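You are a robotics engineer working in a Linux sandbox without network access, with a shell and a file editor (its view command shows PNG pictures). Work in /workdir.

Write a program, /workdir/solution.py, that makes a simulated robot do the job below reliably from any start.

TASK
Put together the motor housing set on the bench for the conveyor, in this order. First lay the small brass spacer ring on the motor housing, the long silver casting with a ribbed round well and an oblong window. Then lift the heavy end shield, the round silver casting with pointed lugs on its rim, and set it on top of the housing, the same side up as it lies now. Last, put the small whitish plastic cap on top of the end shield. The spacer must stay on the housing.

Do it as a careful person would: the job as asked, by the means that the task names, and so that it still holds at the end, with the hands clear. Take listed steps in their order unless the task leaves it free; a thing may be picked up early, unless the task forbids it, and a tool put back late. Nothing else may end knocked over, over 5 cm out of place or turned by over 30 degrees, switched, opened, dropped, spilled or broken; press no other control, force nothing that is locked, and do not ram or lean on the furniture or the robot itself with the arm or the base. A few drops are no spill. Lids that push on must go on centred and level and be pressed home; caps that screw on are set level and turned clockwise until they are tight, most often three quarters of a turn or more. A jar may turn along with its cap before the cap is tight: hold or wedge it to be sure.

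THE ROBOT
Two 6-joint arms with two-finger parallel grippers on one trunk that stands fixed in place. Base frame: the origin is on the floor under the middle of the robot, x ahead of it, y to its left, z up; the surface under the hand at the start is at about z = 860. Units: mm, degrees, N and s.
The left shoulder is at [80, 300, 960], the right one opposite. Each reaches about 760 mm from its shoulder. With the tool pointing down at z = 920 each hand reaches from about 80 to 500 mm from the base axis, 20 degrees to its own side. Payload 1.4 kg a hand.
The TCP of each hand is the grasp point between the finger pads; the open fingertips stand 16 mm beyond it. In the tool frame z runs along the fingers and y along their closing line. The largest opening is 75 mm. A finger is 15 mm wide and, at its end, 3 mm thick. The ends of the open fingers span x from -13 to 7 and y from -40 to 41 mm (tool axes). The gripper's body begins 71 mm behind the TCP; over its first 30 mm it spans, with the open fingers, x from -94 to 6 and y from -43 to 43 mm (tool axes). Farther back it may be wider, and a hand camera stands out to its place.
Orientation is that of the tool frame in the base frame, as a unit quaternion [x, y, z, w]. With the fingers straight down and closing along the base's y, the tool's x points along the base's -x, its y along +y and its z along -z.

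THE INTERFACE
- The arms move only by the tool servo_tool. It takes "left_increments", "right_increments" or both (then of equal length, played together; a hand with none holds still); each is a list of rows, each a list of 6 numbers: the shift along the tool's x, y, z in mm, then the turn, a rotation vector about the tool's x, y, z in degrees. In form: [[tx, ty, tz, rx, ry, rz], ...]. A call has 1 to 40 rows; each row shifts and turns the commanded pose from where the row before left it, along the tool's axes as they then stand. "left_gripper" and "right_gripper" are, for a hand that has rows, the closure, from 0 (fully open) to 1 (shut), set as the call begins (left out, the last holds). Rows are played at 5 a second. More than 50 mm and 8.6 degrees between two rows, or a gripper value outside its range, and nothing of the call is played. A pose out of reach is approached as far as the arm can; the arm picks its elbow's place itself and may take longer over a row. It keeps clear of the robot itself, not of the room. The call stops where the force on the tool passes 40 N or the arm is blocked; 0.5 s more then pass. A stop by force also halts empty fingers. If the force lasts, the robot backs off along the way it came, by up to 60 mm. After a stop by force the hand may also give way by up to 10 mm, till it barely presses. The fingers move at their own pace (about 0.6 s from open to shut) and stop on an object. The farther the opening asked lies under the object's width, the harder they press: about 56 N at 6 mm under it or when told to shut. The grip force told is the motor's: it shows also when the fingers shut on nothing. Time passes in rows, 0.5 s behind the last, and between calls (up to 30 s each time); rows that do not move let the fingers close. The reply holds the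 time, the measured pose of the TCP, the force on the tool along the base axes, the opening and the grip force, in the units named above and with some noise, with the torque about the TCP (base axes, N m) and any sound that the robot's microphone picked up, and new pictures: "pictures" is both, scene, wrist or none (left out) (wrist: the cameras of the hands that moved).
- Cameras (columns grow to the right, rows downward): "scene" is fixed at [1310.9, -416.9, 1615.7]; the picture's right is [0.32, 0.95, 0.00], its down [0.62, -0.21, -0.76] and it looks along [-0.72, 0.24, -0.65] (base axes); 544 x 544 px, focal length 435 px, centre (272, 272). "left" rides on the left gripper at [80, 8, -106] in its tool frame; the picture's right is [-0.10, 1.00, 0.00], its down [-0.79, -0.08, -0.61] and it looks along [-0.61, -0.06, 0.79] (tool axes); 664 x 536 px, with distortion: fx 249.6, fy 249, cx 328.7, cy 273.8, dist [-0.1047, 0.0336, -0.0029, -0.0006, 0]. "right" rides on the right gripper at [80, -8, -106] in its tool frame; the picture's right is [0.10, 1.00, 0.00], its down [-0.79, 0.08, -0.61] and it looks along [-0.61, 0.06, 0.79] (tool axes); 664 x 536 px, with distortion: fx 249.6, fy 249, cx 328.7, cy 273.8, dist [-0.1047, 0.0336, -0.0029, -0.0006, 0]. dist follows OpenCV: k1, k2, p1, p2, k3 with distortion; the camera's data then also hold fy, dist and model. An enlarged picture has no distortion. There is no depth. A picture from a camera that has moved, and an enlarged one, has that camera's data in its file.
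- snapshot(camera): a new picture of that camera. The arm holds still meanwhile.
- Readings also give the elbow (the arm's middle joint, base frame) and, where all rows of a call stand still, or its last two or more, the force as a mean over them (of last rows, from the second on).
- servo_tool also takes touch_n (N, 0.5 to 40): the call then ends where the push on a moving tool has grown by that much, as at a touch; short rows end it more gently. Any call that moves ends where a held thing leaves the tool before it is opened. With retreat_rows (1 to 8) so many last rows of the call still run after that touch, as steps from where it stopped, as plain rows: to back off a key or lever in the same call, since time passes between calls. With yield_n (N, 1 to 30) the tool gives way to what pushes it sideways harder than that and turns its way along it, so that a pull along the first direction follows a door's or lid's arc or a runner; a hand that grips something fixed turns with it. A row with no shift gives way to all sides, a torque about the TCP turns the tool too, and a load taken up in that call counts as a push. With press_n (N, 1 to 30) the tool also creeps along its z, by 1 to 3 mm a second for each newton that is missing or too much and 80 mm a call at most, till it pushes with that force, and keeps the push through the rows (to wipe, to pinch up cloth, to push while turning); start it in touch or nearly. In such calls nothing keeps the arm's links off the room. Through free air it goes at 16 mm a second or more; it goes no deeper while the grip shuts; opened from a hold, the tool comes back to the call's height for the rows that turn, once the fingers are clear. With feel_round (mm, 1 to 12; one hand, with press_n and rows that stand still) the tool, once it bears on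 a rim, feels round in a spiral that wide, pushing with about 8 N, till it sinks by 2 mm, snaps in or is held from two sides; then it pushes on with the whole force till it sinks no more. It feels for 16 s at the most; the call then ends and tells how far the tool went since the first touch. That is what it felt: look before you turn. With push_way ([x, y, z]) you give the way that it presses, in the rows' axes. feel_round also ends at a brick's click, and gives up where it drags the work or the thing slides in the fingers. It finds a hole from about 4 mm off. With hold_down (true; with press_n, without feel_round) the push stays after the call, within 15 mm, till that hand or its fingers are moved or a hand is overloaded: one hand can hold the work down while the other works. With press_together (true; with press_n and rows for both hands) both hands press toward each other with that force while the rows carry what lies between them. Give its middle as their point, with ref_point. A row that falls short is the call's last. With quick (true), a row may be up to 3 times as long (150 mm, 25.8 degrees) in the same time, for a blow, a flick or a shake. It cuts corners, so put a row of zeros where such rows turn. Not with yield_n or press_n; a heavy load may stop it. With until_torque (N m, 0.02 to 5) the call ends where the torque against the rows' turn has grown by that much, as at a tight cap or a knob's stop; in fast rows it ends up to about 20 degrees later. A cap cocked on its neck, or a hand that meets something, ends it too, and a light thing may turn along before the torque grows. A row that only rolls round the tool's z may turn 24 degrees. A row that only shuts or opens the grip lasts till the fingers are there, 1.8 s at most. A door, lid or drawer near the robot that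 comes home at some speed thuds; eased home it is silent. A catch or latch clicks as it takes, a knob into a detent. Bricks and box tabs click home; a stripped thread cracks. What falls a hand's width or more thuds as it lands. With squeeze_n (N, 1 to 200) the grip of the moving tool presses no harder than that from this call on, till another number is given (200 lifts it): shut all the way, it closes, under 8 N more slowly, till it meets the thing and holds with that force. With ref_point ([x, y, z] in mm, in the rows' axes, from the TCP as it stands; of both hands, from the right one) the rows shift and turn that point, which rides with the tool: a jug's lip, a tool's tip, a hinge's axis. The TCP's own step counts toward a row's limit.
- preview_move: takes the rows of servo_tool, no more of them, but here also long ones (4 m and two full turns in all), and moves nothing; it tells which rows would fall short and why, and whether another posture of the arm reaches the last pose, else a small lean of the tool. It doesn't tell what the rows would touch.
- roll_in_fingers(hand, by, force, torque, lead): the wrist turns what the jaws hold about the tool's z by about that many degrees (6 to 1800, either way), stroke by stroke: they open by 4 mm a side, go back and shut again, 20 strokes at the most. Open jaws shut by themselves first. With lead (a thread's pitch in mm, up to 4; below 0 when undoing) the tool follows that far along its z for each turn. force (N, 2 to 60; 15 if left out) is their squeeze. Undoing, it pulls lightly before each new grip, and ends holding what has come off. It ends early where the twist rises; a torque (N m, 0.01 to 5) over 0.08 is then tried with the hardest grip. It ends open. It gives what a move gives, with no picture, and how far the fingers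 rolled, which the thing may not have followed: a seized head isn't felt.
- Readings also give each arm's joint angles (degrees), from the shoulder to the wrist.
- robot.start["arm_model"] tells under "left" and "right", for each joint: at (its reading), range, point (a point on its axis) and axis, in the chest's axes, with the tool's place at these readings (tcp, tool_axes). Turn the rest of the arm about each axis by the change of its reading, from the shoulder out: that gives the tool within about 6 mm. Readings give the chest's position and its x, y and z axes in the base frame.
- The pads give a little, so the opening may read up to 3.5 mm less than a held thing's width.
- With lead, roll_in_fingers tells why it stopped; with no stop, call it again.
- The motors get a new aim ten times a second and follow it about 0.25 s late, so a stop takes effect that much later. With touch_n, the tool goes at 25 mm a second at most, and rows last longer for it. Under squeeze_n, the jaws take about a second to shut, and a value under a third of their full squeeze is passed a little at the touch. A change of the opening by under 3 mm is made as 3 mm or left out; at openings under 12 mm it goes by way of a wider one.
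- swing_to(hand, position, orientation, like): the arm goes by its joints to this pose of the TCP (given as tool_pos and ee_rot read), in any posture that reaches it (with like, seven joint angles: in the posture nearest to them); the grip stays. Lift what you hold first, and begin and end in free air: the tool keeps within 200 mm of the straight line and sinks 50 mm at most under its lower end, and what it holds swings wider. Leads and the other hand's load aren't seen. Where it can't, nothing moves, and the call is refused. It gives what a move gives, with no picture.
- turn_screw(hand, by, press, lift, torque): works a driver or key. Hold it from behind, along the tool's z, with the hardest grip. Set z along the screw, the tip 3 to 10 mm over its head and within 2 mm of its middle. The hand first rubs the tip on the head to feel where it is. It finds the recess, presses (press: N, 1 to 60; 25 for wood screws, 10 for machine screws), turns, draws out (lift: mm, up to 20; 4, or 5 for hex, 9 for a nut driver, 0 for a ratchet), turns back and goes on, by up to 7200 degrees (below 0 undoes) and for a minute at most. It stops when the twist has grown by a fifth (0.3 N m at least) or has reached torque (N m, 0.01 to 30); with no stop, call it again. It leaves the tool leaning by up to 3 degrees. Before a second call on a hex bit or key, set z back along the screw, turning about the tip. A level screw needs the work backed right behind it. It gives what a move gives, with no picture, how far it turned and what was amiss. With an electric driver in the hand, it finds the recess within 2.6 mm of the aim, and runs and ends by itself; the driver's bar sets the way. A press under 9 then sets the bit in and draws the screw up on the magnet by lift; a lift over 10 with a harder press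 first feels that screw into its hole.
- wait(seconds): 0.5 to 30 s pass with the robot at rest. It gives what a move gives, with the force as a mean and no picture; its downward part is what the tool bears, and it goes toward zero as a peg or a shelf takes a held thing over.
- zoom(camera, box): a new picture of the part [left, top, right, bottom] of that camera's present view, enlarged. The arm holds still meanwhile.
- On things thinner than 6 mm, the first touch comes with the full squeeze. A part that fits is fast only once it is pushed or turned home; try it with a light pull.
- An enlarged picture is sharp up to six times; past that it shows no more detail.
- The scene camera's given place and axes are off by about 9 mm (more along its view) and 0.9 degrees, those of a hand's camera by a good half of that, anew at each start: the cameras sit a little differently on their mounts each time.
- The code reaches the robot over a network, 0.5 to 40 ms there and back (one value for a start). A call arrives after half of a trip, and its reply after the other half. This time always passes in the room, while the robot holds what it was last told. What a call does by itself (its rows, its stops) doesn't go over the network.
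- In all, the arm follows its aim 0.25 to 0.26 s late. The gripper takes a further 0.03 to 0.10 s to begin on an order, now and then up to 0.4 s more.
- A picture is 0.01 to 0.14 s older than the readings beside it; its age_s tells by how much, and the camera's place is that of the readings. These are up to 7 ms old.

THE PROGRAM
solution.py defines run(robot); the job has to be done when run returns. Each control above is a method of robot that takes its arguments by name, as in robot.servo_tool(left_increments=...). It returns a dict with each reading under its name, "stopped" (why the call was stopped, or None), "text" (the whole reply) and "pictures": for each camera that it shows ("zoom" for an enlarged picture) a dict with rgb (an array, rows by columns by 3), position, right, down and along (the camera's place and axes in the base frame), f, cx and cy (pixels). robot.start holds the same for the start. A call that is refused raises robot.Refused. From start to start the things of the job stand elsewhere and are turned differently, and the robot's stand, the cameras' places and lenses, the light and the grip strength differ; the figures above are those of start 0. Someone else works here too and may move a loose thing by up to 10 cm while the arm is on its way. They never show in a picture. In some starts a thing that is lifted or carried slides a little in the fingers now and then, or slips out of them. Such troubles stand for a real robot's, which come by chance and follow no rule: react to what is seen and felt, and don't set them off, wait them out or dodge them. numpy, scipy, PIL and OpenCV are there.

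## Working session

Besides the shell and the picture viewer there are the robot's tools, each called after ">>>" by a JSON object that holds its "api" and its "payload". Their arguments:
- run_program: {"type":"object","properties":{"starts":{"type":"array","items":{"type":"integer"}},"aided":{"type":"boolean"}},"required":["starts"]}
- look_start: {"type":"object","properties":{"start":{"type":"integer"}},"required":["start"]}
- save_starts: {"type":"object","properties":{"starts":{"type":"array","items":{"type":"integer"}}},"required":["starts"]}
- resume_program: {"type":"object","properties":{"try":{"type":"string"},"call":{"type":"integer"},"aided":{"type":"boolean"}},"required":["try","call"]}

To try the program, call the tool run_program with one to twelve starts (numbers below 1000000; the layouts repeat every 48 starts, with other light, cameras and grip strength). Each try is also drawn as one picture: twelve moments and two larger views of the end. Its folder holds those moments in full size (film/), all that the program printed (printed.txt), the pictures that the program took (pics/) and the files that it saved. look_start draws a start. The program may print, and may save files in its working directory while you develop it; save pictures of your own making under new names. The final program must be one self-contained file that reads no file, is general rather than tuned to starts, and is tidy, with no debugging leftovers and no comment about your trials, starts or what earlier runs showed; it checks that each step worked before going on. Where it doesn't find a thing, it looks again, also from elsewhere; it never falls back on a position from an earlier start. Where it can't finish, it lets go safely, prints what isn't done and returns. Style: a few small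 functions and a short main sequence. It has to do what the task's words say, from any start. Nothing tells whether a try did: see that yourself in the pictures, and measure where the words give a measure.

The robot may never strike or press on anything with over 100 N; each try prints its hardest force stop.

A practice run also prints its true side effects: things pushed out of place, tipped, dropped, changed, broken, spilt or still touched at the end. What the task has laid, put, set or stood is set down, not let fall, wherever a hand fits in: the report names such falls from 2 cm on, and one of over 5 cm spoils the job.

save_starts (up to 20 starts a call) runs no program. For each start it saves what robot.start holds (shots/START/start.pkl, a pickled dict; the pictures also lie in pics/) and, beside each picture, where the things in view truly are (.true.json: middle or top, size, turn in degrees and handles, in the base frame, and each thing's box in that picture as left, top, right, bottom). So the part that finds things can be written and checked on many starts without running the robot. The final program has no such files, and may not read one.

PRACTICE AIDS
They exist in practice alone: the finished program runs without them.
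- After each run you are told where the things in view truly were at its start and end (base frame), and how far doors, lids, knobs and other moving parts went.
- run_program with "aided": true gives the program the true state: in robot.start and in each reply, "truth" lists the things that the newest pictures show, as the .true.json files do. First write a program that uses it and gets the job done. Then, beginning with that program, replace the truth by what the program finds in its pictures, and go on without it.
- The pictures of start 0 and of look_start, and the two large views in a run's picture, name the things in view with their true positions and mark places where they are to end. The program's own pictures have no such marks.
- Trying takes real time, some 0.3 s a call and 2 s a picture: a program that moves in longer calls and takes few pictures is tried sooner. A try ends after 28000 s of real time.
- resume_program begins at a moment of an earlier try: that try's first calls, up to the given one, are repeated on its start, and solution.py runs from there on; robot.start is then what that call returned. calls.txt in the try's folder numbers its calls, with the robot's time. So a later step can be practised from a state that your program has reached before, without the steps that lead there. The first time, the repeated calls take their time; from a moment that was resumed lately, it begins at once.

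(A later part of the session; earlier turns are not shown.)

```bash
cd /workdir; cat dev/vis0.py dev/lib1.py dev/lib2.py dev/head.py dev/e12.py dev/util.py dev/mont.py
```

```text
class View:
    def __init__(s, p):
        s.p = p; s.o = np.array(p["position"], float)
        A = np.array([p["right"], p["down"], p["along"]], float)
        U, _, V = np.linalg.svd(A); s.A = U @ V
        s.f = np.array([p["f"], p.get("fy", p["f"])]); s.c = np.array([p["cx"], p["cy"]]) - 0.5
        s.dist = p.get("dist"); s.rgb = p["rgb"]
        s.grey = cv2.GaussianBlur(s.rgb.astype(np.float32).mean(2), (0, 0), 0.8)
    def project(s, P):
        d = (np.asarray(P, float) - s.o) @ s.A.T
        xy = d[..., :2] / np.maximum(d[..., 2:], 1.0)
        if s.dist is not None:
            k1, k2, p1, p2, k3 = s.dist
            x, y = np.clip(xy[..., 0], -3, 3), np.clip(xy[..., 1], -3, 3); r2 = x * x + y * y
            k = 1 + r2 * (k1 + r2 * (k2 + r2 * k3))
            xy = np.stack([x * k + 2 * p1 * x * y + p2 * (r2 + 2 * x * x), y * k + p1 * (r2 + 2 * y * y) + 2 * p2 * x * y], -1)
        return xy * s.f + s.c
    def sample(s, uv, img=None):
        uv = uv.astype(np.float32)
        return cv2.remap(s.grey if img is None else img, uv[..., 0], uv[..., 1], cv2.INTER_LINEAR, borderValue=float("nan"))
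SHIELD = [(19.9, 0, 1), (30.1, -0.5, -1), (112.4, -1.8, 1), (118.6, -1.8, -1)]
HOUSING = [(17.7, 0, 1), (26.1, 0, -1), (37.1, -6, 1), (44.5, -5.5, -1), (69.9, -17.3, 1), (72.3, -17.2, -1), (107.3, 10, 1), (125.5, 7.2, -1)]
def circle_points(model, n=120):
    a = (np.arange(n) + .5) * 2 * np.pi / n; u = np.stack([np.cos(a), np.sin(a), 0 * a], 1)
    P = np.concatenate([u * r + [0, 0, z] for r, z, _ in model])
    return P, np.concatenate([u * sg for _, _, sg in model]), np.repeat(np.arange(len(model)), n)
def fit(view, model, c, R=np.eye(3), spans=(8, 5, 3, 2, 1.5, 1.2), tilt_sd=0.1):
    P0, N0, idx = circle_points(model); c = np.array(c, float)
    for span in spans:
        P, N = P0 @ R.T + c, N0 @ R.T
        uv = view.project(P); t = view.project(P + np.cross(R[:, 2], N) * .1) - uv
        px = np.linalg.norm(view.f) / 1.414 / np.linalg.norm(P - view.o, axis=1)
        n = np.stack([t[:, 1], -t[:, 0]], 1); n /= np.linalg.norm(n, axis=1, keepdims=True)
        n *= np.sign(np.sum(n * (view.project(P + N * .1) - uv), 1))[:, None]
        w = np.maximum(span * px, 2.5); k = np.linspace(-1, 1, 41)
        prof = view.sample(uv[:, None] + n[:, None] * (w[:, None] * k)[..., None])
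        g = np.nan_to_num(np.gradient(prof, axis=1) / (w[:, None] * .05))
        j = np.clip(np.argmax(g * (1 - .5 * k * k), 1), 1, 39); i = np.arange(len(j))
        a, b, d = g[i, j - 1], g[i, j], g[i, j + 1]
        e = w * (k[j] + .05 * np.clip((a - d) / (2 * (a - 2 * b + d) - 1e-6), -1, 1))
        ok = (b > 2) & np.isfinite(prof).all(1)
        J = np.zeros((len(P), 5))
        for m in range(5):
            dP = np.eye(3)[m] if m < 3 else np.cross(np.eye(3)[m - 3], P - c) * .01
            J[:, m] = np.sum(n * (view.project(P + dP * .1) - uv), 1) * 10
        x = np.zeros(5); wt = ok * 1.0
        for sc in (1, .5, .3, .2, .2):
            H = (J * wt[:, None]).T @ J + np.diag([1e-3] * 3 + [1e-4 / tilt_sd**2] * 2)
            x = np.linalg.solve(H, (J * wt[:, None]).T @ e)
            res = e - J @ x; wt = ok / (1 + (res / (w * sc)) ** 2) ** 2
        c = c + x[:3]; R = Rot.from_rotvec([x[3] * .01, x[4] * .01, 0]).as_matrix() @ R
    good = ok & (np.abs(res) < np.maximum(.5 * px, 1.0)); seen = np.isfinite(prof).all(1)
    info = [(round(good[idx == m].sum() / max(1, seen[idx == m].sum()), 2), round(float(np.median((res / px)[(idx == m) & good])), 2) if good[idx == m].any() else 0) for m in range(len(model))]
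    return c, R, good.sum() / max(seen.sum(), 1), info
def ring_search(view, model, c, half, step=1.0):
    R = max(m[0] for m in model); n = int((half + R + 4) / step)
    ax = np.arange(-n, n + 1) * step; X, Y = np.meshgrid(ax, ax); S = 0
    for r, z, sg in model:
        g = view.sample(view.project(np.stack([X + c[0], Y + c[1], X * 0 + c[2] + z], -1)))
        g = cv2.GaussianBlur(g, (0, 0), 1.0)
        gx, gy = np.nan_to_num(cv2.Sobel(g, -1, 1, 0) / 8), np.nan_to_num(cv2.Sobel(g, -1, 0, 1) / 8)
        m = np.hypot(gx, gy) + 3
        k = int(r / step * 1.15 + 3); kx, ky = np.meshgrid(*[np.arange(-k, k + 1) * step] * 2); rr = np.hypot(kx, ky) + 1e-6
        w = np.exp(-.5 * ((rr - r) / (.5 + .04 * r)) ** 2); w /= w.sum()
        S = S + sg * (cv2.filter2D(gx / m, -1, w * kx / rr) + cv2.filter2D(gy / m, -1, w * ky / rr))
    S[np.hypot(X, Y) > half] = -9
    i = np.unravel_index(np.argmax(S), S.shape)
    return np.array([c[0] + X[i], c[1] + Y[i], c[2]]), S[i] / len(model)
def best_fit(view, model, c, half=50):
    c, sc = ring_search(view, model[:2], c, half)
    c, R, q, info = fit(view, model[:2], c, spans=(4, 3, 2, 1.5, 1.2), tilt_sd=.05)
    return fit(view, model, c, R)
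FRICTION = np.array([0.2, 0.62, 0.4, 0.35, 0.3, 0.25])
FINGER = np.array([(6, 7.95, -15), (6, 2.85, 13.2), (6, 2.05, 14), (6, 0.15, 14), (-4.8, 0.15, 14), (-27, 0.5, -6)])
def ikq(side, T):
    q = ik(side, T, -15)
    assert q is not None, "unreachable"
    return q
def finger_shift(v, T, width):
    P, Tn = [], []
    for sg in (1, -1):
        V = FINGER * [1, sg, 1] + [0, sg * width / 2, 0]
        for a, b, n in zip(V, V[1:], (16, 1, 5, 5, 14)):
            P += [a + (b - a) * (k + .5) / n for k in range(n)]; Tn += [sg * (b - a) / np.linalg.norm(b - a)] * n
    P, Tn = np.array(P) @ T[:3, :3].T + T[:3, 3], np.array(Tn) @ T[:3, :3].T
    uv = v.project(P); t = v.project(P + Tn * .1) - uv; n = np.stack([-t[:, 1], t[:, 0]], 1); n /= np.linalg.norm(n, axis=1, keepdims=True)
    g = np.log(v.grey + 10); c = np.zeros(3); px = v.f[0] / 140
    for step, k in ((1.5, 10), (.5, 4), (.15, 4)):
        D = c + step * (np.indices([2 * k + 1] * 3).reshape(3, -1).T - k); w = max(1, step * px * .8)
        uv = v.project(P[None] + D[:, None]); s = np.nan_to_num(np.tanh((v.sample(uv + n * w, g) - v.sample(uv - n * w, g)) * 2)).mean(1)
        c = D[s.argmax()]
    return T[:3, :3].T @ c, s.max()
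GIVE = np.array([.716, .716, .716, 5.73, 5.73, 5.73])
def lever(side, q):
    T = fk(side, q); p = T[:3, 3] + T[:3, :3] @ [14, 0, 8]
    return np.array([((fk(side, q + .01 * e) @ [14, 0, 8, 1])[2] - p[2]) / np.radians(.01) for e in np.eye(6)]) / 1000
class Hand(Arm):
    def __init__(s, robot, side):
        super().__init__(robot, side); s.way = np.zeros(6); s.sag = np.zeros(6); s.mount = np.zeros(3); s.verbose = False; s.load = 0.0
    def follow(s, path, learn=1.0, load=None, **kw):
        loads = np.linspace(s.load, s.load if load is None else load, len(path) + 1)[1:]; s.load = loads[-1]
        q = ikq(s.side, s.T); out = []; q0 = q
        for T, w in zip(path, loads):
            n = ikq(s.side, T); s.way = np.clip(s.way + (n - q) / 0.15, -1, 1); q = n
            out.append(fk(s.side, q + s.way * (FRICTION + w / 19.6 * np.array([.1, .55, .2, .1, .1, 0])) + s.sag + w * GIVE * lever(s.side, q)))
        P = []; a = s.cmd
        for T in out: P += line(a, T, 48, 8.4); a = T
        ok = s.play(P, **kw)
        if ok: s.sag += learn * (q - ikq(s.side, s.T))
        E = path[-1]
        print(f"t={s.r['time']} {s.side} goal {E[:3,3]} err {s.T[:3,3]-E[:3,3]} rot {Rot.from_matrix(s.T[:3,:3]@E[:3,:3].T).as_rotvec(degrees=True)} sag {s.sag} F {s.F} M {s.r[s.side+'_ft_torque']} w {s.width} g {s.r[s.side+'_grip_force']}", s.r["stopped"] or "", *[k+': '+str(v) for k,v in s.r.items() if 'reach' in k or 'sound' in k or 'hear' in k])
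        return ok
    def go(s, G, mm=20, deg=6, **kw):
        return s.follow(line(s.T, G, mm, deg), **kw)
    def fly(s, G, mm=35, deg=7, **kw):
        a, b = ikq(s.side, s.T), ik(s.side, G); assert b is not None, 'unreachable'
        P = [fk(s.side, a + (b - a) * k / 20) for k in range(21)]
        g = np.array([gap(x, y) for x, y in zip(P, P[1:])]).max(0) * 20
        n = max(1, int(np.ceil(max(g[0] / mm, g[1] / deg))))
        return s.follow([fk(s.side, a + (b - a) * k / n) for k in range(1, n + 1)], learn=.6, **kw)
    def settle(s, G, tol=1.5, n=3):
        for _ in range(n):
            if gap(s.T, G)[0] < tol: break
            s.go(G, 5, learn=.5)
    def look(s, box=None):
        s.read(s.robot.wait(seconds=.5))
        v = View(s.robot.zoom(camera=s.side, box=box)["pictures"]["zoom"] if box else s.robot.snapshot(camera=s.side)["pictures"][s.side])
        v.o -= s.T[:3, :3] @ s.mount
        return v
    def calibrate(s):
        s.mount = np.zeros(3); s.mount, q = finger_shift(s.look([210, 170, 450, 364]), s.T, s.width); print('mount', s.mount, round(q, 2))
def up(T, dz, S=np.eye(4)):
    G = T.copy(); G[:3, 3] += S[:3, 2] * dz; return G
def tru(robot, *names):
    r = robot.snapshot(camera='scene')
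    print('   TRUTH', [(n, t['centre'], t['yaw'], t['tilt']) for n in names for t in [thing(r, n)] if t])
def gap_phase(v,c,R):
    a=np.radians(np.arange(0,360,1.));r=np.arange(36,52,2.)[:,None]
    P=np.stack([r*np.cos(a),r*np.sin(a),-9+0*r*a],-1)@R.T+c
    g=np.nanmean(v.sample(v.project(P)),0)
    return np.degrees(np.angle(np.sum((g-g.mean())*np.exp(13j*a))))/13
def rec(A,tag,sec=1):
    A.read(A.robot.wait(seconds=sec));q=ikq(A.side,A.T)
    print('  ',tag,'t',A.r['time'],'q',q,'cmd-q',ikq(A.side,A.cmd)-q,'lag',np.round(gap(A.cmd,A.T),1),'lev',lever(A.side,q)[1:4]*1000,'F',A.F,'tip',(A.T@[7,0,16,1])[:3],'w',A.width,A.r[A.side+'_grip_force'])
def site(A,P):
    az=bearing(A.side,P);u=rot('z',az)[:,0]
    A.fly(pose(A.side,P-u*30+[0,0,120],40),grip=0)
    if not A.mount.any():A.calibrate()
    v=A.look();c,R,q,_=best_fit(v,SHIELD,P);R=R@rot('z',az);step=360/13
    ph=(gap_phase(v,c,R)-180+step/2)%step-step/2
    print('shield',c,q,'turn',ph)
    return frame(R@rot('z',ph),c)
def at(S,t,p):
    Rl=rot('y',-t)@DOWN
    return S@frame(Rl,np.array(p)-Rl@[7,0,16])
def where(robot,name='shield'):
    return np.array(thing(robot.snapshot(camera='scene'),name)['centre'])
import builtins
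LOG=open('log.txt','w')
def print(*a,**k): builtins.print(*a,file=LOG,flush=True)
np.set_printoptions(suppress=True,precision=1,linewidth=200)
def hinge(S,phi,ang):
    E=S@frame(rot('z',phi),[0,0,0]);H=E@frame(np.eye(3),[-145,0,-48])
    return H@frame(rot('y',-ang),[0,0,0])@np.linalg.inv(H)
def run(robot):
    A=Hand(robot,'right');L=Hand(robot,'left');s=robot.start
    h=thing(s,'housing');w=np.array(h['centre'])+43*np.array([np.cos(np.radians(h['yaw'])),np.sin(np.radians(h['yaw'])),0])
    A.go(up(A.T,1010-A.T[2,3]),30)
    L.go(up(L.T,1005-L.T[2,3]),30)
    P=where(robot)+[0,0,24]
    az=bearing('right',P);u=rot('z',az)[:,0]
    A.fly(pose('right',P-u*130+[0,0,150],26),grip=0);A.calibrate()
    v=A.look();c,R,q,_=best_fit(v,SHIELD,P);S=frame(R,c);print(c,q)
    ax=np.arange(-200,200,.5);X,Y=np.meshgrid(ax,-ax)
    o=v.sample(v.project(np.stack([X,Y,0*X-5],-1)@R.T+c),v.rgb);cv2.imwrite('ortho.png',o[:,:,::-1])
    phi=105
    G=at(S@frame(rot('z',phi-90),[0,0,0]),30,[-4,122,-15])
    A.fly(up(G,60));A.go(up(G,40));A.settle(up(G,40))
    A.go(G,6,learn=0);scene_zoom(robot,G[:3,3],100)
    A.grip(1,8);rec(A,'grip');A.way[:]=0;G=A.T.copy()
    A.follow([hinge(S,phi,k*.1)@G for k in range(1,9)],load=10.5,learn=0);rec(A,'ramp')
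    for a in (0,7,14,21):
        A.follow([hinge(S,phi,a+k)@G for k in range(1,8)],learn=0);rec(A,'raise');tru(robot,'shield')
    scene_zoom(robot,P,260)
    e=rot('z',phi)[:,0]
    L.fly(pose("left",[400,80,1030],60));L.fly(pose("left",[400,50,945],62,0,-65));L.look();L.look([100,50,560,421])
    L.go(up(L.T,100));L.fly(pose('left',[300,300,1220],45))
    for a in (28,21,14,7):
        A.follow([hinge(S,phi,a-k)@G for k in range(1,8)],learn=0);rec(A,'lower');tru(robot,'shield')
    A.follow([G]*8,load=0,learn=0);rec(A,'down');A.grip(0,6);A.go(up(G,50),8,learn=0);tru(robot,'shield')
import json,cv2,numpy as np,glob,pickle
from scipy.ndimage import map_coordinates,gaussian_filter
def load(f):
    p=json.load(open(f[:-4]+'.json'));p={k:(np.array(v) if isinstance(v,list) else v) for k,v in p.items()}
    p['rgb']=cv2.imread(f)[:,:,::-1].copy();return p
def truth(s):
    return {a['name'].split()[-1]:a for a in json.load(open(f'/workdir/shots/{s%48}/pics/000_scene.true.json'))['things']}
def proj(p, P):
    d = np.array(P) - p["position"]
    return np.stack([p["cx"] + p["f"] * (d @ p["right"]) / (d @ p["along"]), p["cy"] + p["f"] * (d @ p["down"]) / (d @ p["along"])], -1)
def back(p,uv,z):
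    d=p['along']+(uv[0]-p['cx'])/p['f']*p['right']+(uv[1]-p['cy'])/p['f']*p['down']
    return p['position']+d*(z-p['position'][2])/d[2]
def well(h): return np.array(h['centre'][:2])+43*np.array([np.cos(np.radians(h['yaw'])),np.sin(np.radians(h['yaw']))])
#!/usr/bin/env python3
import sys,cv2,numpy as np,os
# usage: mont.py cols height files...
cols=int(sys.argv[1]);H=int(sys.argv[2]);ims=[]
for f in sys.argv[3:]:
    a=cv2.imread(f);a=cv2.resize(a,(int(a.shape[1]*H/a.shape[0]),H),interpolation=cv2.INTER_AREA)
    cv2.putText(a,f.split('/')[1][-8:]+' '+os.path.basename(f)[:-4],(4,14),0,.45,(0,0,255),1);ims.append(a)
W=max(a.shape[1] for a in ims);ims=[np.pad(a,((0,0),(0,W-a.shape[1]),(0,0))) for a in ims]
while len(ims)%cols:ims.append(ims[0]*0)
cv2.imwrite('/workdir/dev/v.png',np.vstack([np.hstack(ims[i:i+cols]) for i in range(0,len(ims),cols)]))
```

```bash
cd /workdir; cat dev/f1.py; cat dev/reach.py; cat shots/0/pics/000_scene.true.json 2>/dev/null || ls shots/0 shots/0/pics
```

```text
exec(open('dev/lib0.py').read())
import json,sys
from scipy.spatial import ConvexHull
U=lambda a:np.array([np.cos(np.radians(a)),np.sin(np.radians(a)),0])
ang=lambda v:np.degrees(np.arctan2(v[1],v[0]))
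wrap=lambda a:(a+180)%360-180
GAPS=[0,56,112,182,238,293]
BOSS=np.array([(-217,78),(-223,-97),(-146,84),(-157,-103),(-61,121),(-44,-128)],float)
OUT=np.vstack([[146*U(a)[:2] for a in range(0,360,6)]]+[b+10*np.array([U(a)[:2] for a in range(0,360,60)]) for b in BOSS]+[np.linspace(BOSS[i],BOSS[j],8) for i,j in((0,1),(0,2),(1,3),(2,4),(3,5))])
def sh(h,e,th):  # shield frame, x towards the leading gap, from the hinge point
    return frame(rot('z',e)@rot('y',-th),h)@frame(np.eye(3),[148,0,48])
def grip(sg,t):
    R=rot('z',-90)@rot('y',-t)@DOWN
    return frame(R,np.array([sg*122,4,-15])-R@[7,0,16])
def tilt(arm,poses,sg):
    for t in range(15,66,3):
        if all(ik(arm,P@grip(sg,t),4) is not None for P in poses):return t
    return 99
for s in range(48):
    t={a['name'].split()[-1]:a for a in json.load(open(f'shots/{s}/pics/000_scene.true.json'))['things']}
    H=t['housing'];w=np.array(H['centre'])+43*U(H['yaw']);w[2]=860;O=OUT@rot('z',H['yaw'])[:2,:2].T+w[:2]
    c=np.array(t['shield']['centre']);c[2]=860;e0=ang(w-c);res={}
    for g in GAPS:
        g=e0+wrap(g+t['shield']['yaw']-e0)
        if abs(g-e0)>62:continue
        h=c-148*U(g)
        for e in ang(w-h)+np.arange(-6,22,3):
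            ab=(O-h[:2])@rot('z',e)[:2,:2];ab=ab[abs(ab[:,1])<150];k=ab[:,0].argmin();a,b=ab[k]
            if abs(b)>60:continue
            h3=h+U(e)*(a-78/np.tan(np.radians(19.5)))
            P1=[sh(h,g,0),sh(h,g,22),sh(h,e,22),sh(h3,e,22)]
            lvl=lambda d:frame(rot('z',e),h+U(e)*(a+d)+[0,0,78+48+5])
            P2=[sh(h3,e,19.5),lvl(-90),lvl(55)]
            for a1 in('right','left'):
                t1=tilt(a1,P1,1);t2=tilt('right',P2,-1)
                cost=max(t1,t2)+abs(b)*.05+abs(g-e)*.05
                if cost<res.get(a1,(999,))[0]:res[a1]=(round(cost),t1,t2,int(g),int(e),int(b),int(np.linalg.norm((lvl(55)[:3,3]-w)[:2])))
    print(s,'yaw',int(H['yaw']),'c',c[:2].astype(int),'w',w[:2].astype(int),'e0',int(e0),res)
exec(open('dev/lib0.py').read())
import json
d=pickle.load(open('shots/11/start.pkl','rb'))
for side in('left','right'):
    T=frame(Rot.from_quat(d[side+'_ee_rot']).as_matrix(),d[side+'_tool_pos']);q=ik(side,T);print(q.round(1),d[side+'_joint angles'],gap(fk(side,q),T))
for z in (872,905,985,1005,1060):
    print(z,[(t,max([r for r in range(200,800,2) if ik('left',pose('left',[60+r,300,z],t)) is not None] or [0])) for t in (0,10,20,30,35,40,45,50,60)])
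L=[]
for s in range(48):
    t={a['name'].split()[-1]:a for a in json.load(open(f'shots/{s}/pics/000_scene.true.json'))['things']}
    h=t['housing'];w=np.array(h['centre'][:2])+43*np.array([np.cos(np.radians(h['yaw'])),np.sin(np.radians(h['yaw']))])
    D=lambda p:'%3d/%3d'%tuple(np.linalg.norm(np.array(p[:2])-AXIS[k]) for k in('left','right'))
    print(s,'spacer',D(t['spacer']['centre']),'cap',D(t['cap']['centre']),'shield',D(t['shield']['centre']),'well',D(w),w.round().astype(int),'y',int(h['yaw']),'cap-well %d sp-well %d sh-well %d'%tuple(np.linalg.norm(t[k]['centre'][:2]-w) for k in('cap','spacer','shield')))
{"time_s": 0.0, "things": [{"name": "twelve millimetre brass spacer", "centre": [433.0, 222.0, 866.0], "size": [38.0, 38.0, 12.0], "yaw": -121.0, "tilt": 0, "foot_top_z": [860.0, 872.0], "box": [375, 240, 388, 250]}, {"name": "motor housing", "centre": [545.0, -20.0, 899.0], "size": [382.0, 296.0, 78.0], "yaw": 0.0, "tilt": 0, "foot_top_z": [860.0, 938.0], "box": [259, 219, 392, 341]}, {"name": "end shield", "centre": [578.0, -438.0, 884.0], "size": [295.0, 334.0, 48.0], "yaw": 51.0, "tilt": 0, "foot_top_z": [860.0, 908.0], "box": [75, 278, 230, 386]}, {"name": "blanking cap", "centre": [666.0, 290.0, 870.0], "size": [44.0, 43.0, 20.0], "yaw": -146.0, "tilt": 0, "foot_top_z": [860.0, 880.0], "box": [440, 282, 459, 298]}, {"name": "kitchen scale tare button", "centre": [604.0, 495.0, 879.0], "handles": [[604.0, 495.0, 881.0]], "moves": "slides", "axis": [0.0, 0.0, -1.0], "now": -0.0, "shut_open": [0.0, 2.0]}, {"name": "kitchen scale", "centre": [690.0, 550.0, 869.0], "size": [170.0, 220.0, 18.0], "yaw": -90.0, "tilt": 0, "foot_top_z": [860.0, 878.0], "box": [488, 246, 544, 307]}, {"name": "ball bearing", "centre": [816.0, 328.0, 872.0], "size": [72.0, 72.0, 17.0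], "yaw": -90.0, "tilt": 0, "foot_top_z": [864.0, 881.0], "box": [485, 313, 521, 340]}, {"name": "ball bearing", "centre": [816.0, 233.0, 872.0], "size": [72.0, 72.0, 17.0], "yaw": -70.0, "tilt": 0, "foot_top_z": [864.0, 881.0], "box": [452, 322, 486, 350]}]}
```

View /workdir/start0/pics/000_scene.png

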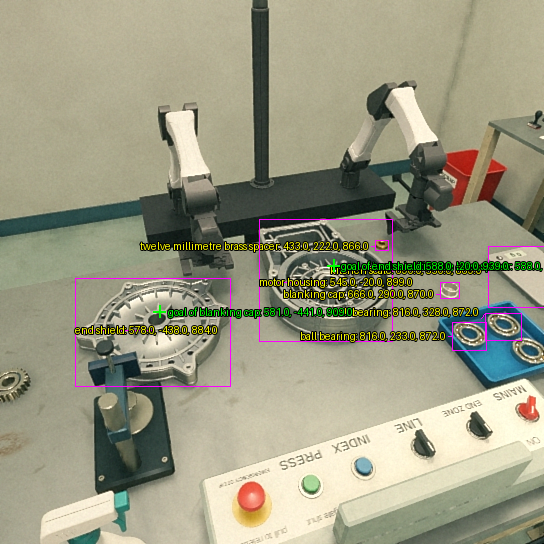

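```bash
cd /workdir; ls runs/022_start19 runs/022_start19/pics; python3 dev/f1.py; python3 dev/reach.py | tail -48
```

```text
runs/022_start19:
calls.txt
film
film.png
log.txt
ortho.png
pics
printed.txt
solution.py

runs/022_start19/pics:
000_left.json
000_left.png
000_right.json
000_right.png
000_scene.json
000_scene.png
003_scene.json
003_scene.png
006_zoom.json
006_zoom.png
008_right.json
008_right.png
013_zoom.json
013_zoom.png
022_scene.json
022_scene.png
025_scene.json
025_scene.png
028_scene.json
028_scene.png
031_scene.json
031_scene.png
032_zoom.json
032_zoom.png
037_left.json
037_left.png
039_zoom.json
039_zoom.png
045_scene.json
045_scene.png
048_scene.json
048_scene.png
051_scene.json
051_scene.png
054_scene.json
054_scene.png
060_scene.json
060_scene.png
0 yaw 0 c [ 578 -438] w [588 -20] e0 88 {'right': (35, 33, 30, 107, 96, -28, 95), 'left': (100, 99, 33, 107, 93, -6, 90)}
1 yaw 0 c [ 503 -322] w [632  80] e0 72 {'right': (30, 24, 27, 81, 80, -53, 108), 'left': (101, 99, 30, 81, 77, -31, 95)}
2 yaw 0 c [ 548 -503] w [ 600 -100] e0 82 {'right': (29, 27, 18, 57, 78, -26, 95), 'left': (100, 99, 36, 113, 90, 1, 90)}
3 yaw 0 c [ 502 -427] w [600 -65] e0 74 {'right': (19, 15, 18, 78, 78, -25, 95), 'left': (100, 99, 18, 78, 78, -25, 95)}
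4 yaw 0 c [ 481 -473] w [550 -91] e0 79 {'right': (22, 21, 18, 98, 84, 1, 90), 'left': (100, 99, 18, 98, 84, 1, 90)}
5 yaw 1 c [ 516 -539] w [ 531 -144] e0 87 {'right': (30, 30, 24, 92, 88, -5, 90), 'left': (99, 99, 24, 92, 88, -5, 90)}
6 yaw -4 c [ 596 -496] w [ 561 -133] e0 95 {'right': (41, 39, 24, 55, 84, -4, 90), 'left': (100, 99, 45, 111, 100, 5, 90)}
7 yaw 5 c [ 574 -488] w [ 650 -145] e0 77 {'right': (37, 36, 36, 92, 81, -3, 90), 'left': (100, 99, 36, 92, 81, -3, 90)}
8 yaw 175 c [ 514 -363] w [576  48] e0 81 {'right': (21, 18, 18, 56, 77, -31, 95), 'left': (100, 99, 21, 56, 74, 4, 90)}
9 yaw -178 c [ 517 -513] w [ 533 -172] e0 87 {'right': (24, 24, 24, 87, 87, 3, 90), 'left': (99, 99, 24, 87, 87, 3, 90)}
10 yaw 177 c [ 553 -318] w [621  59] e0 79 {'right': (27, 24, 24, 68, 82, -51, 106), 'left': (100, 99, 30, 68, 76, 3, 90)}
11 yaw -1 c [ 588 -363] w [635 134] e0 84 {'right': (41, 39, 39, 92, 89, -33, 97), 'left': (100, 99, 45, 92, 86, -7, 90)}
12 yaw 0 c [ 550 -445] w [600 -77] e0 82 {'right': (29, 27, 18, 58, 78, -25, 94), 'left': (100, 99, 33, 113, 90, 2, 90)}
13 yaw 0 c [ 513 -350] w [562  80] e0 83 {'right': (21, 15, 18, 94, 92, -54, 109), 'left': (100, 99, 27, 94, 86, 5, 90)}
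14 yaw -180 c [ 476 -280] w [665  77] e0 62 {'right': (33, 30, 30, 87, 74, -49, 107), 'left': (100, 99, 39, 87, 68, 6, 90)}
15 yaw -176 c [ 428 -519] w [ 567 -155] e0 69 {'right': (16, 15, 15, 53, 64, 2, 90), 'left': (100, 99, 15, 53, 64, 2, 90)}
16 yaw 8 c [ 547 -462] w [ 506 -112] e0 96 {'right': (28, 27, 24, 91, 94, 7, 90), 'left': (100, 99, 24, 91, 94, 7, 90)}
17 yaw 177 c [ 507 -289] w [665 136] e0 69 {'right': (44, 39, 39, 118, 86, -58, 108), 'left': (99, 99, 48, 62, 67, -3, 90)}
18 yaw 173 c [ 548 -356] w [611  39] e0 80 {'right': (32, 27, 30, 100, 89, -28, 95), 'left': (100, 99, 33, 100, 86, -7, 90)}
19 yaw 8 c [ 490 -179] w [687 245] e0 65 {'right': (38, 36, 36, 51, 79, -5, 222), 'left': (50, 48, 36, 51, 79, -5, 222)}
20 yaw -178 c [ 563 -404] w [644  27] e0 79 {'right': (33, 30, 27, 57, 77, -37, 95), 'left': (100, 99, 33, 57, 74, 0, 90)}
21 yaw 0 c [ 621 -436] w [600 -29] e0 92 {'right': (37, 36, 27, 71, 87, -7, 90), 'left': (100, 99, 27, 71, 87, -7, 90)}
22 yaw 0 c [ 616 -498] w [ 600 -135] e0 92 {'right': (39, 39, 39, 87, 91, 3, 90), 'left': (99, 99, 39, 87, 91, 3, 90)}
23 yaw -177 c [ 459 -261] w [642 116] e0 64 {'right': (37, 30, 33, 109, 81, -54, 106), 'left': (61, 60, 39, 54, 61, -3, 90)}
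24 yaw -176 c [ 491 -221] w [680 118] e0 60 {'right': (47, 45, 45, 85, 70, -26, 95), 'left': (100, 99, 48, 85, 67, -6, 90)}
25 yaw -176 c [ 578 -499] w [ 540 -111] e0 95 {'right': (34, 33, 21, 70, 88, 1, 90), 'left': (100, 99, 21, 70, 88, 1, 90)}
26 yaw -5 c [ 616 -400] w [564 -61] e0 98 {'right': (34, 33, 33, 86, 94, -5, 90), 'left': (100, 99, 33, 86, 94, -5, 90)}
27 yaw -175 c [ 523 -444] w [653 -69] e0 70 {'right': (26, 21, 24, 65, 72, -25, 95), 'left': (99, 99, 27, 65, 69, -4, 90)}
28 yaw -3 c [ 521 -310] w [534  74] e0 87 {'right': (23, 21, 21, 111, 97, -31, 94), 'left': (100, 99, 24, 111, 94, 3, 90)}
29 yaw -1 c [ 524 -494] w [ 668 -137] e0 67 {'right': (32, 30, 30, 91, 77, -26, 95), 'left': (101, 99, 30, 91, 77, -26, 95)}
30 yaw 2 c [ 445 -325] w [639  96] e0 65 {'right': (18, 15, 15, 68, 80, 44, 183), 'left': (102, 99, 15, 68, 80, 44, 183)}
31 yaw -175 c [ 566 -482] w [ 586 -102] e0 86 {'right': (28, 27, 24, 71, 82, -1, 90), 'left': (100, 99, 24, 71, 82, -1, 90)}
32 yaw 0 c [ 488 -476] w [482 -70] e0 90 {'right': (16, 15, 15, 73, 86, 6, 90), 'left': (100, 99, 15, 73, 86, 6, 90)}
33 yaw 14 c [ 667 -371] w [622  16] e0 96 {'right': (42, 42, 42, 94, 95, -5, 90), 'left': (99, 99, 42, 94, 95, -5, 90)}
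34 yaw 0 c [ 519 -376] w [594 -20] e0 78 {'right': (20, 18, 18, 82, 82, -31, 94), 'left': (99, 99, 21, 82, 79, 3, 90)}
35 yaw -3 c [ 574 -545] w [ 628 -188] e0 81 {'right': (40, 39, 39, 92, 84, -6, 90), 'left': (100, 99, 39, 92, 84, -6, 90)}
36 yaw -180 c [ 624 -239] w [667  98] e0 82 {'right': (41, 39, 39, 92, 91, -46, 104), 'left': (100, 99, 48, 92, 85, 3, 90)}
37 yaw 0 c [ 574 -523] w [ 600 -193] e0 85 {'right': (40, 36, 39, 91, 87, -6, 90), 'left': (100, 99, 39, 91, 87, -6, 90)}
38 yaw -5 c [ 597 -305] w [583  33] e0 92 {'right': (28, 27, 27, 87, 93, -18, 94), 'left': (99, 99, 30, 87, 90, 0, 90)}
39 yaw -1 c [ 657 -433] w [619 -78] e0 95 {'right': (45, 45, 45, 99, 96, 4, 90), 'left': (99, 99, 45, 99, 96, 4, 90)}
40 yaw 178 c [ 552 -361] w [625  38] e0 79 {'right': (28, 24, 21, 66, 82, -57, 107), 'left': (100, 99, 30, 66, 76, 0, 90)}
41 yaw 0 c [ 549 -426] w [529 -20] e0 92 {'right': (24, 24, 21, 97, 93, -5, 90), 'left': (99, 99, 21, 97, 93, -5, 90)}
42 yaw -178 c [ 563 -281] w [669 118] e0 75 {'right': (44, 42, 42, 84, 80, -28, 95), 'left': (100, 99, 45, 84, 77, -6, 90)}
43 yaw 0 c [ 565 -391] w [511 -20] e0 98 {'right': (30, 30, 27, 111, 101, 0, 90), 'left': (99, 99, 27, 111, 101, 0, 90)}
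44 yaw -4 c [ 480 -482] w [ 626 -138] e0 66 {'right': (23, 21, 21, 96, 77, -31, 94), 'left': (100, 99, 24, 96, 74, 2, 90)}
45 yaw 178 c [ 548 -370] w [513  30] e0 94 {'right': (24, 21, 18, 100, 102, -51, 107), 'left': (99, 99, 21, 100, 96, 5, 90)}
46 yaw -177 c [ 492 -391] w [579 -21] e0 76 {'right': (19, 18, 15, 48, 68, 0, 90), 'left': (100, 99, 15, 48, 68, 0, 90)}
47 yaw 177 c [ 514 -460] w [464 -50] e0 96 {'right': (19, 18, 15, 70, 89, 7, 90), 'left': (100, 99, 15, 70, 89, 7, 90)}
0 spacer 381/641 cap 606/845 shield 901/536 well 617/597 [588 -20] y 0 cap-well 319 sp-well 287 sh-well 418
1 spacer 402/696 cap 572/876 shield 763/443 well 612/686 [632  80] y 0 cap-well 288 sp-well 255 sh-well 422
2 spacer 477/683 cap 587/811 shield 939/528 well 672/575 [ 600 -100] y 0 cap-well 364 sp-well 307 sh-well 406
3 spacer 491/622 cap 649/813 shield 850/459 well 651/588 [600 -65] y 0 cap-well 283 sp-well 204 sh-well 375
4 spacer 425/548 cap 549/785 shield 880/455 well 626/532 [550 -91] y 0 cap-well 358 sp-well 222 sh-well 388
5 spacer 336/578 cap 572/718 shield 954/514 well 648/497 [ 532 -144] y 1 cap-well 312 sp-well 363 sh-well 395
6 spacer 495/576 cap 678/769 shield 959/570 well 663/528 [ 562 -134] y -4 cap-well 285 sp-well 215 sh-well 363
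7 spacer 455/557 cap 561/737 shield 940/547 well 739/610 [ 651 -145] y 5 cap-well 337 sp-well 298 sh-well 351
8 spacer 293/546 cap 421/708 shield 803/458 well 574/622 [576  49] y 175 cap-well 241 sp-well 281 sh-well 416
9 spacer 402/464 cap 603/650 shield 932/504 well 668/489 [ 533 -173] y -178 cap-well 234 sp-well 271 sh-well 340
10 spacer 557/867 cap 605/838 shield 790/493 well 610/666 [621  59] y 177 cap-well 226 sp-well 308 sh-well 383
11 spacer 367/732 cap 620/932 shield 847/531 well 599/721 [636 134] y -1 cap-well 271 sp-well 290 sh-well 499
12 spacer 427/639 cap 549/813 shield 891/511 well 658/584 [600 -77] y 0 cap-well 377 sp-well 293 sh-well 371
13 spacer 478/764 cap 556/813 shield 792/455 well 548/629 [562  80] y 0 cap-well 220 sp-well 217 sh-well 432
14 spacer 484/818 cap 550/791 shield 713/416 well 644/712 [665  77] y -180 cap-well 199 sp-well 312 sh-well 403
15 spacer 424/576 cap 540/708 shield 897/428 well 681/527 [ 567 -156] y -176 cap-well 330 sp-well 307 sh-well 388
16 spacer 424/587 cap 637/734 shield 904/513 well 607/484 [ 507 -112] y 8 cap-well 275 sp-well 255 sh-well 352
17 spacer 378/715 cap 601/941 shield 739/447 well 626/745 [665 136] y 177 cap-well 301 sp-well 284 sh-well 453
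18 spacer 496/836 cap 594/837 shield 817/491 well 609/647 [611  39] y 173 cap-well 255 sp-well 344 sh-well 400
19 spacer 368/853 cap 573/1001 shield 643/446 well 629/831 [688 246] y 8 cap-well 337 sp-well 400 sh-well 468
20 spacer 448/814 cap 543/755 shield 865/513 well 644/669 [644  27] y -178 cap-well 207 sp-well 385 sh-well 439
21 spacer 519/681 cap 576/800 shield 925/577 well 632/604 [600 -29] y 0 cap-well 288 sp-well 194 sh-well 407
22 spacer 457/633 cap 593/650 shield 972/590 well 693/564 [ 600 -135] y 0 cap-well 194 sp-well 312 sh-well 363
23 spacer 298/639 cap 538/829 shield 688/400 well 610/715 [642 117] y -177 cap-well 218 sp-well 321 sh-well 419
24 spacer 337/794 cap 576/963 shield 676/438 well 646/747 [680 118] y -176 cap-well 386 sp-well 439 sh-well 388
25 spacer 538/635 cap 526/693 shield 952/554 well 632/515 [ 540 -112] y -176 cap-well 283 sp-well 206 sh-well 388
26 spacer 465/760 cap 664/821 shield 893/564 well 621/558 [565 -62] y -5 cap-well 297 sp-well 365 sh-well 342
27 spacer 498/738 cap 593/816 shield 876/484 well 698/636 [653 -70] y -175 cap-well 332 sp-well 331 sh-well 396
28 spacer 381/692 cap 614/874 shield 764/461 well 525/604 [535  75] y -3 cap-well 283 sp-well 223 sh-well 385
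29 spacer 436/416 cap 605/706 shield 919/502 well 749/630 [ 669 -138] y -1 cap-well 251 sp-well 330 sh-well 384
30 spacer 448/806 cap 573/878 shield 734/385 well 614/702 [640  97] y 2 cap-well 272 sp-well 309 sh-well 464
31 spacer 414/571 cap 600/809 shield 931/537 well 662/561 [ 586 -103] y -175 cap-well 356 sp-well 275 sh-well 379
32 spacer 455/640 cap 516/732 shield 886/462 well 561/480 [482 -70] y 0 cap-well 308 sp-well 239 sh-well 406
33 spacer 402/680 cap 691/870 shield 904/611 well 630/645 [623  16] y 14 cap-well 250 sp-well 285 sh-well 389
34 spacer 399/678 cap 548/782 shield 817/465 well 622/602 [594 -20] y 0 cap-well 279 sp-well 304 sh-well 363
35 spacer 454/470 cap 657/727 shield 989/569 well 749/579 [ 629 -188] y -3 cap-well 273 sp-well 295 sh-well 360
36 spacer 385/792 cap 703/936 shield 780/567 well 639/725 [667  98] y -180 cap-well 240 sp-well 382 sh-well 339
37 spacer 428/498 cap 676/787 shield 970/560 well 731/550 [ 600 -193] y 0 cap-well 347 sp-well 311 sh-well 331
38 spacer 366/667 cap 649/903 shield 808/537 well 587/620 [584  33] y -5 cap-well 321 sp-well 276 sh-well 338
39 spacer 438/610 cap 657/860 shield 945/611 well 676/602 [620 -79] y -1 cap-well 349 sp-well 273 sh-well 356
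40 spacer 355/695 cap 561/814 shield 824/495 well 622/658 [625  39] y 178 cap-well 251 sp-well 333 sh-well 406
41 spacer 416/685 cap 579/779 shield 875/504 well 567/546 [529 -20] y 0 cap-well 268 sp-well 272 sh-well 406
42 spacer 405/750 cap 700/931 shield 768/503 well 635/738 [669 118] y -178 cap-well 216 sp-well 296 sh-well 413
43 spacer 439/658 cap 507/783 shield 855/513 well 552/530 [511 -20] y 0 cap-well 322 sp-well 222 sh-well 374
44 spacer 585/684 cap 601/786 shield 887/457 well 717/589 [ 627 -139] y -4 cap-well 355 sp-well 244 sh-well 373
45 spacer 445/727 cap 606/860 shield 828/492 well 527/560 [513  31] y 178 cap-well 319 sp-well 244 sh-well 402
46 spacer 458/747 cap 638/799 shield 814/441 well 610/589 [579 -21] y -177 cap-well 240 sp-well 318 sh-well 379
47 spacer 332/642 cap 555/789 shield 885/481 well 535/474 [464 -51] y 177 cap-well 347 sp-well 311 sh-well 412
```

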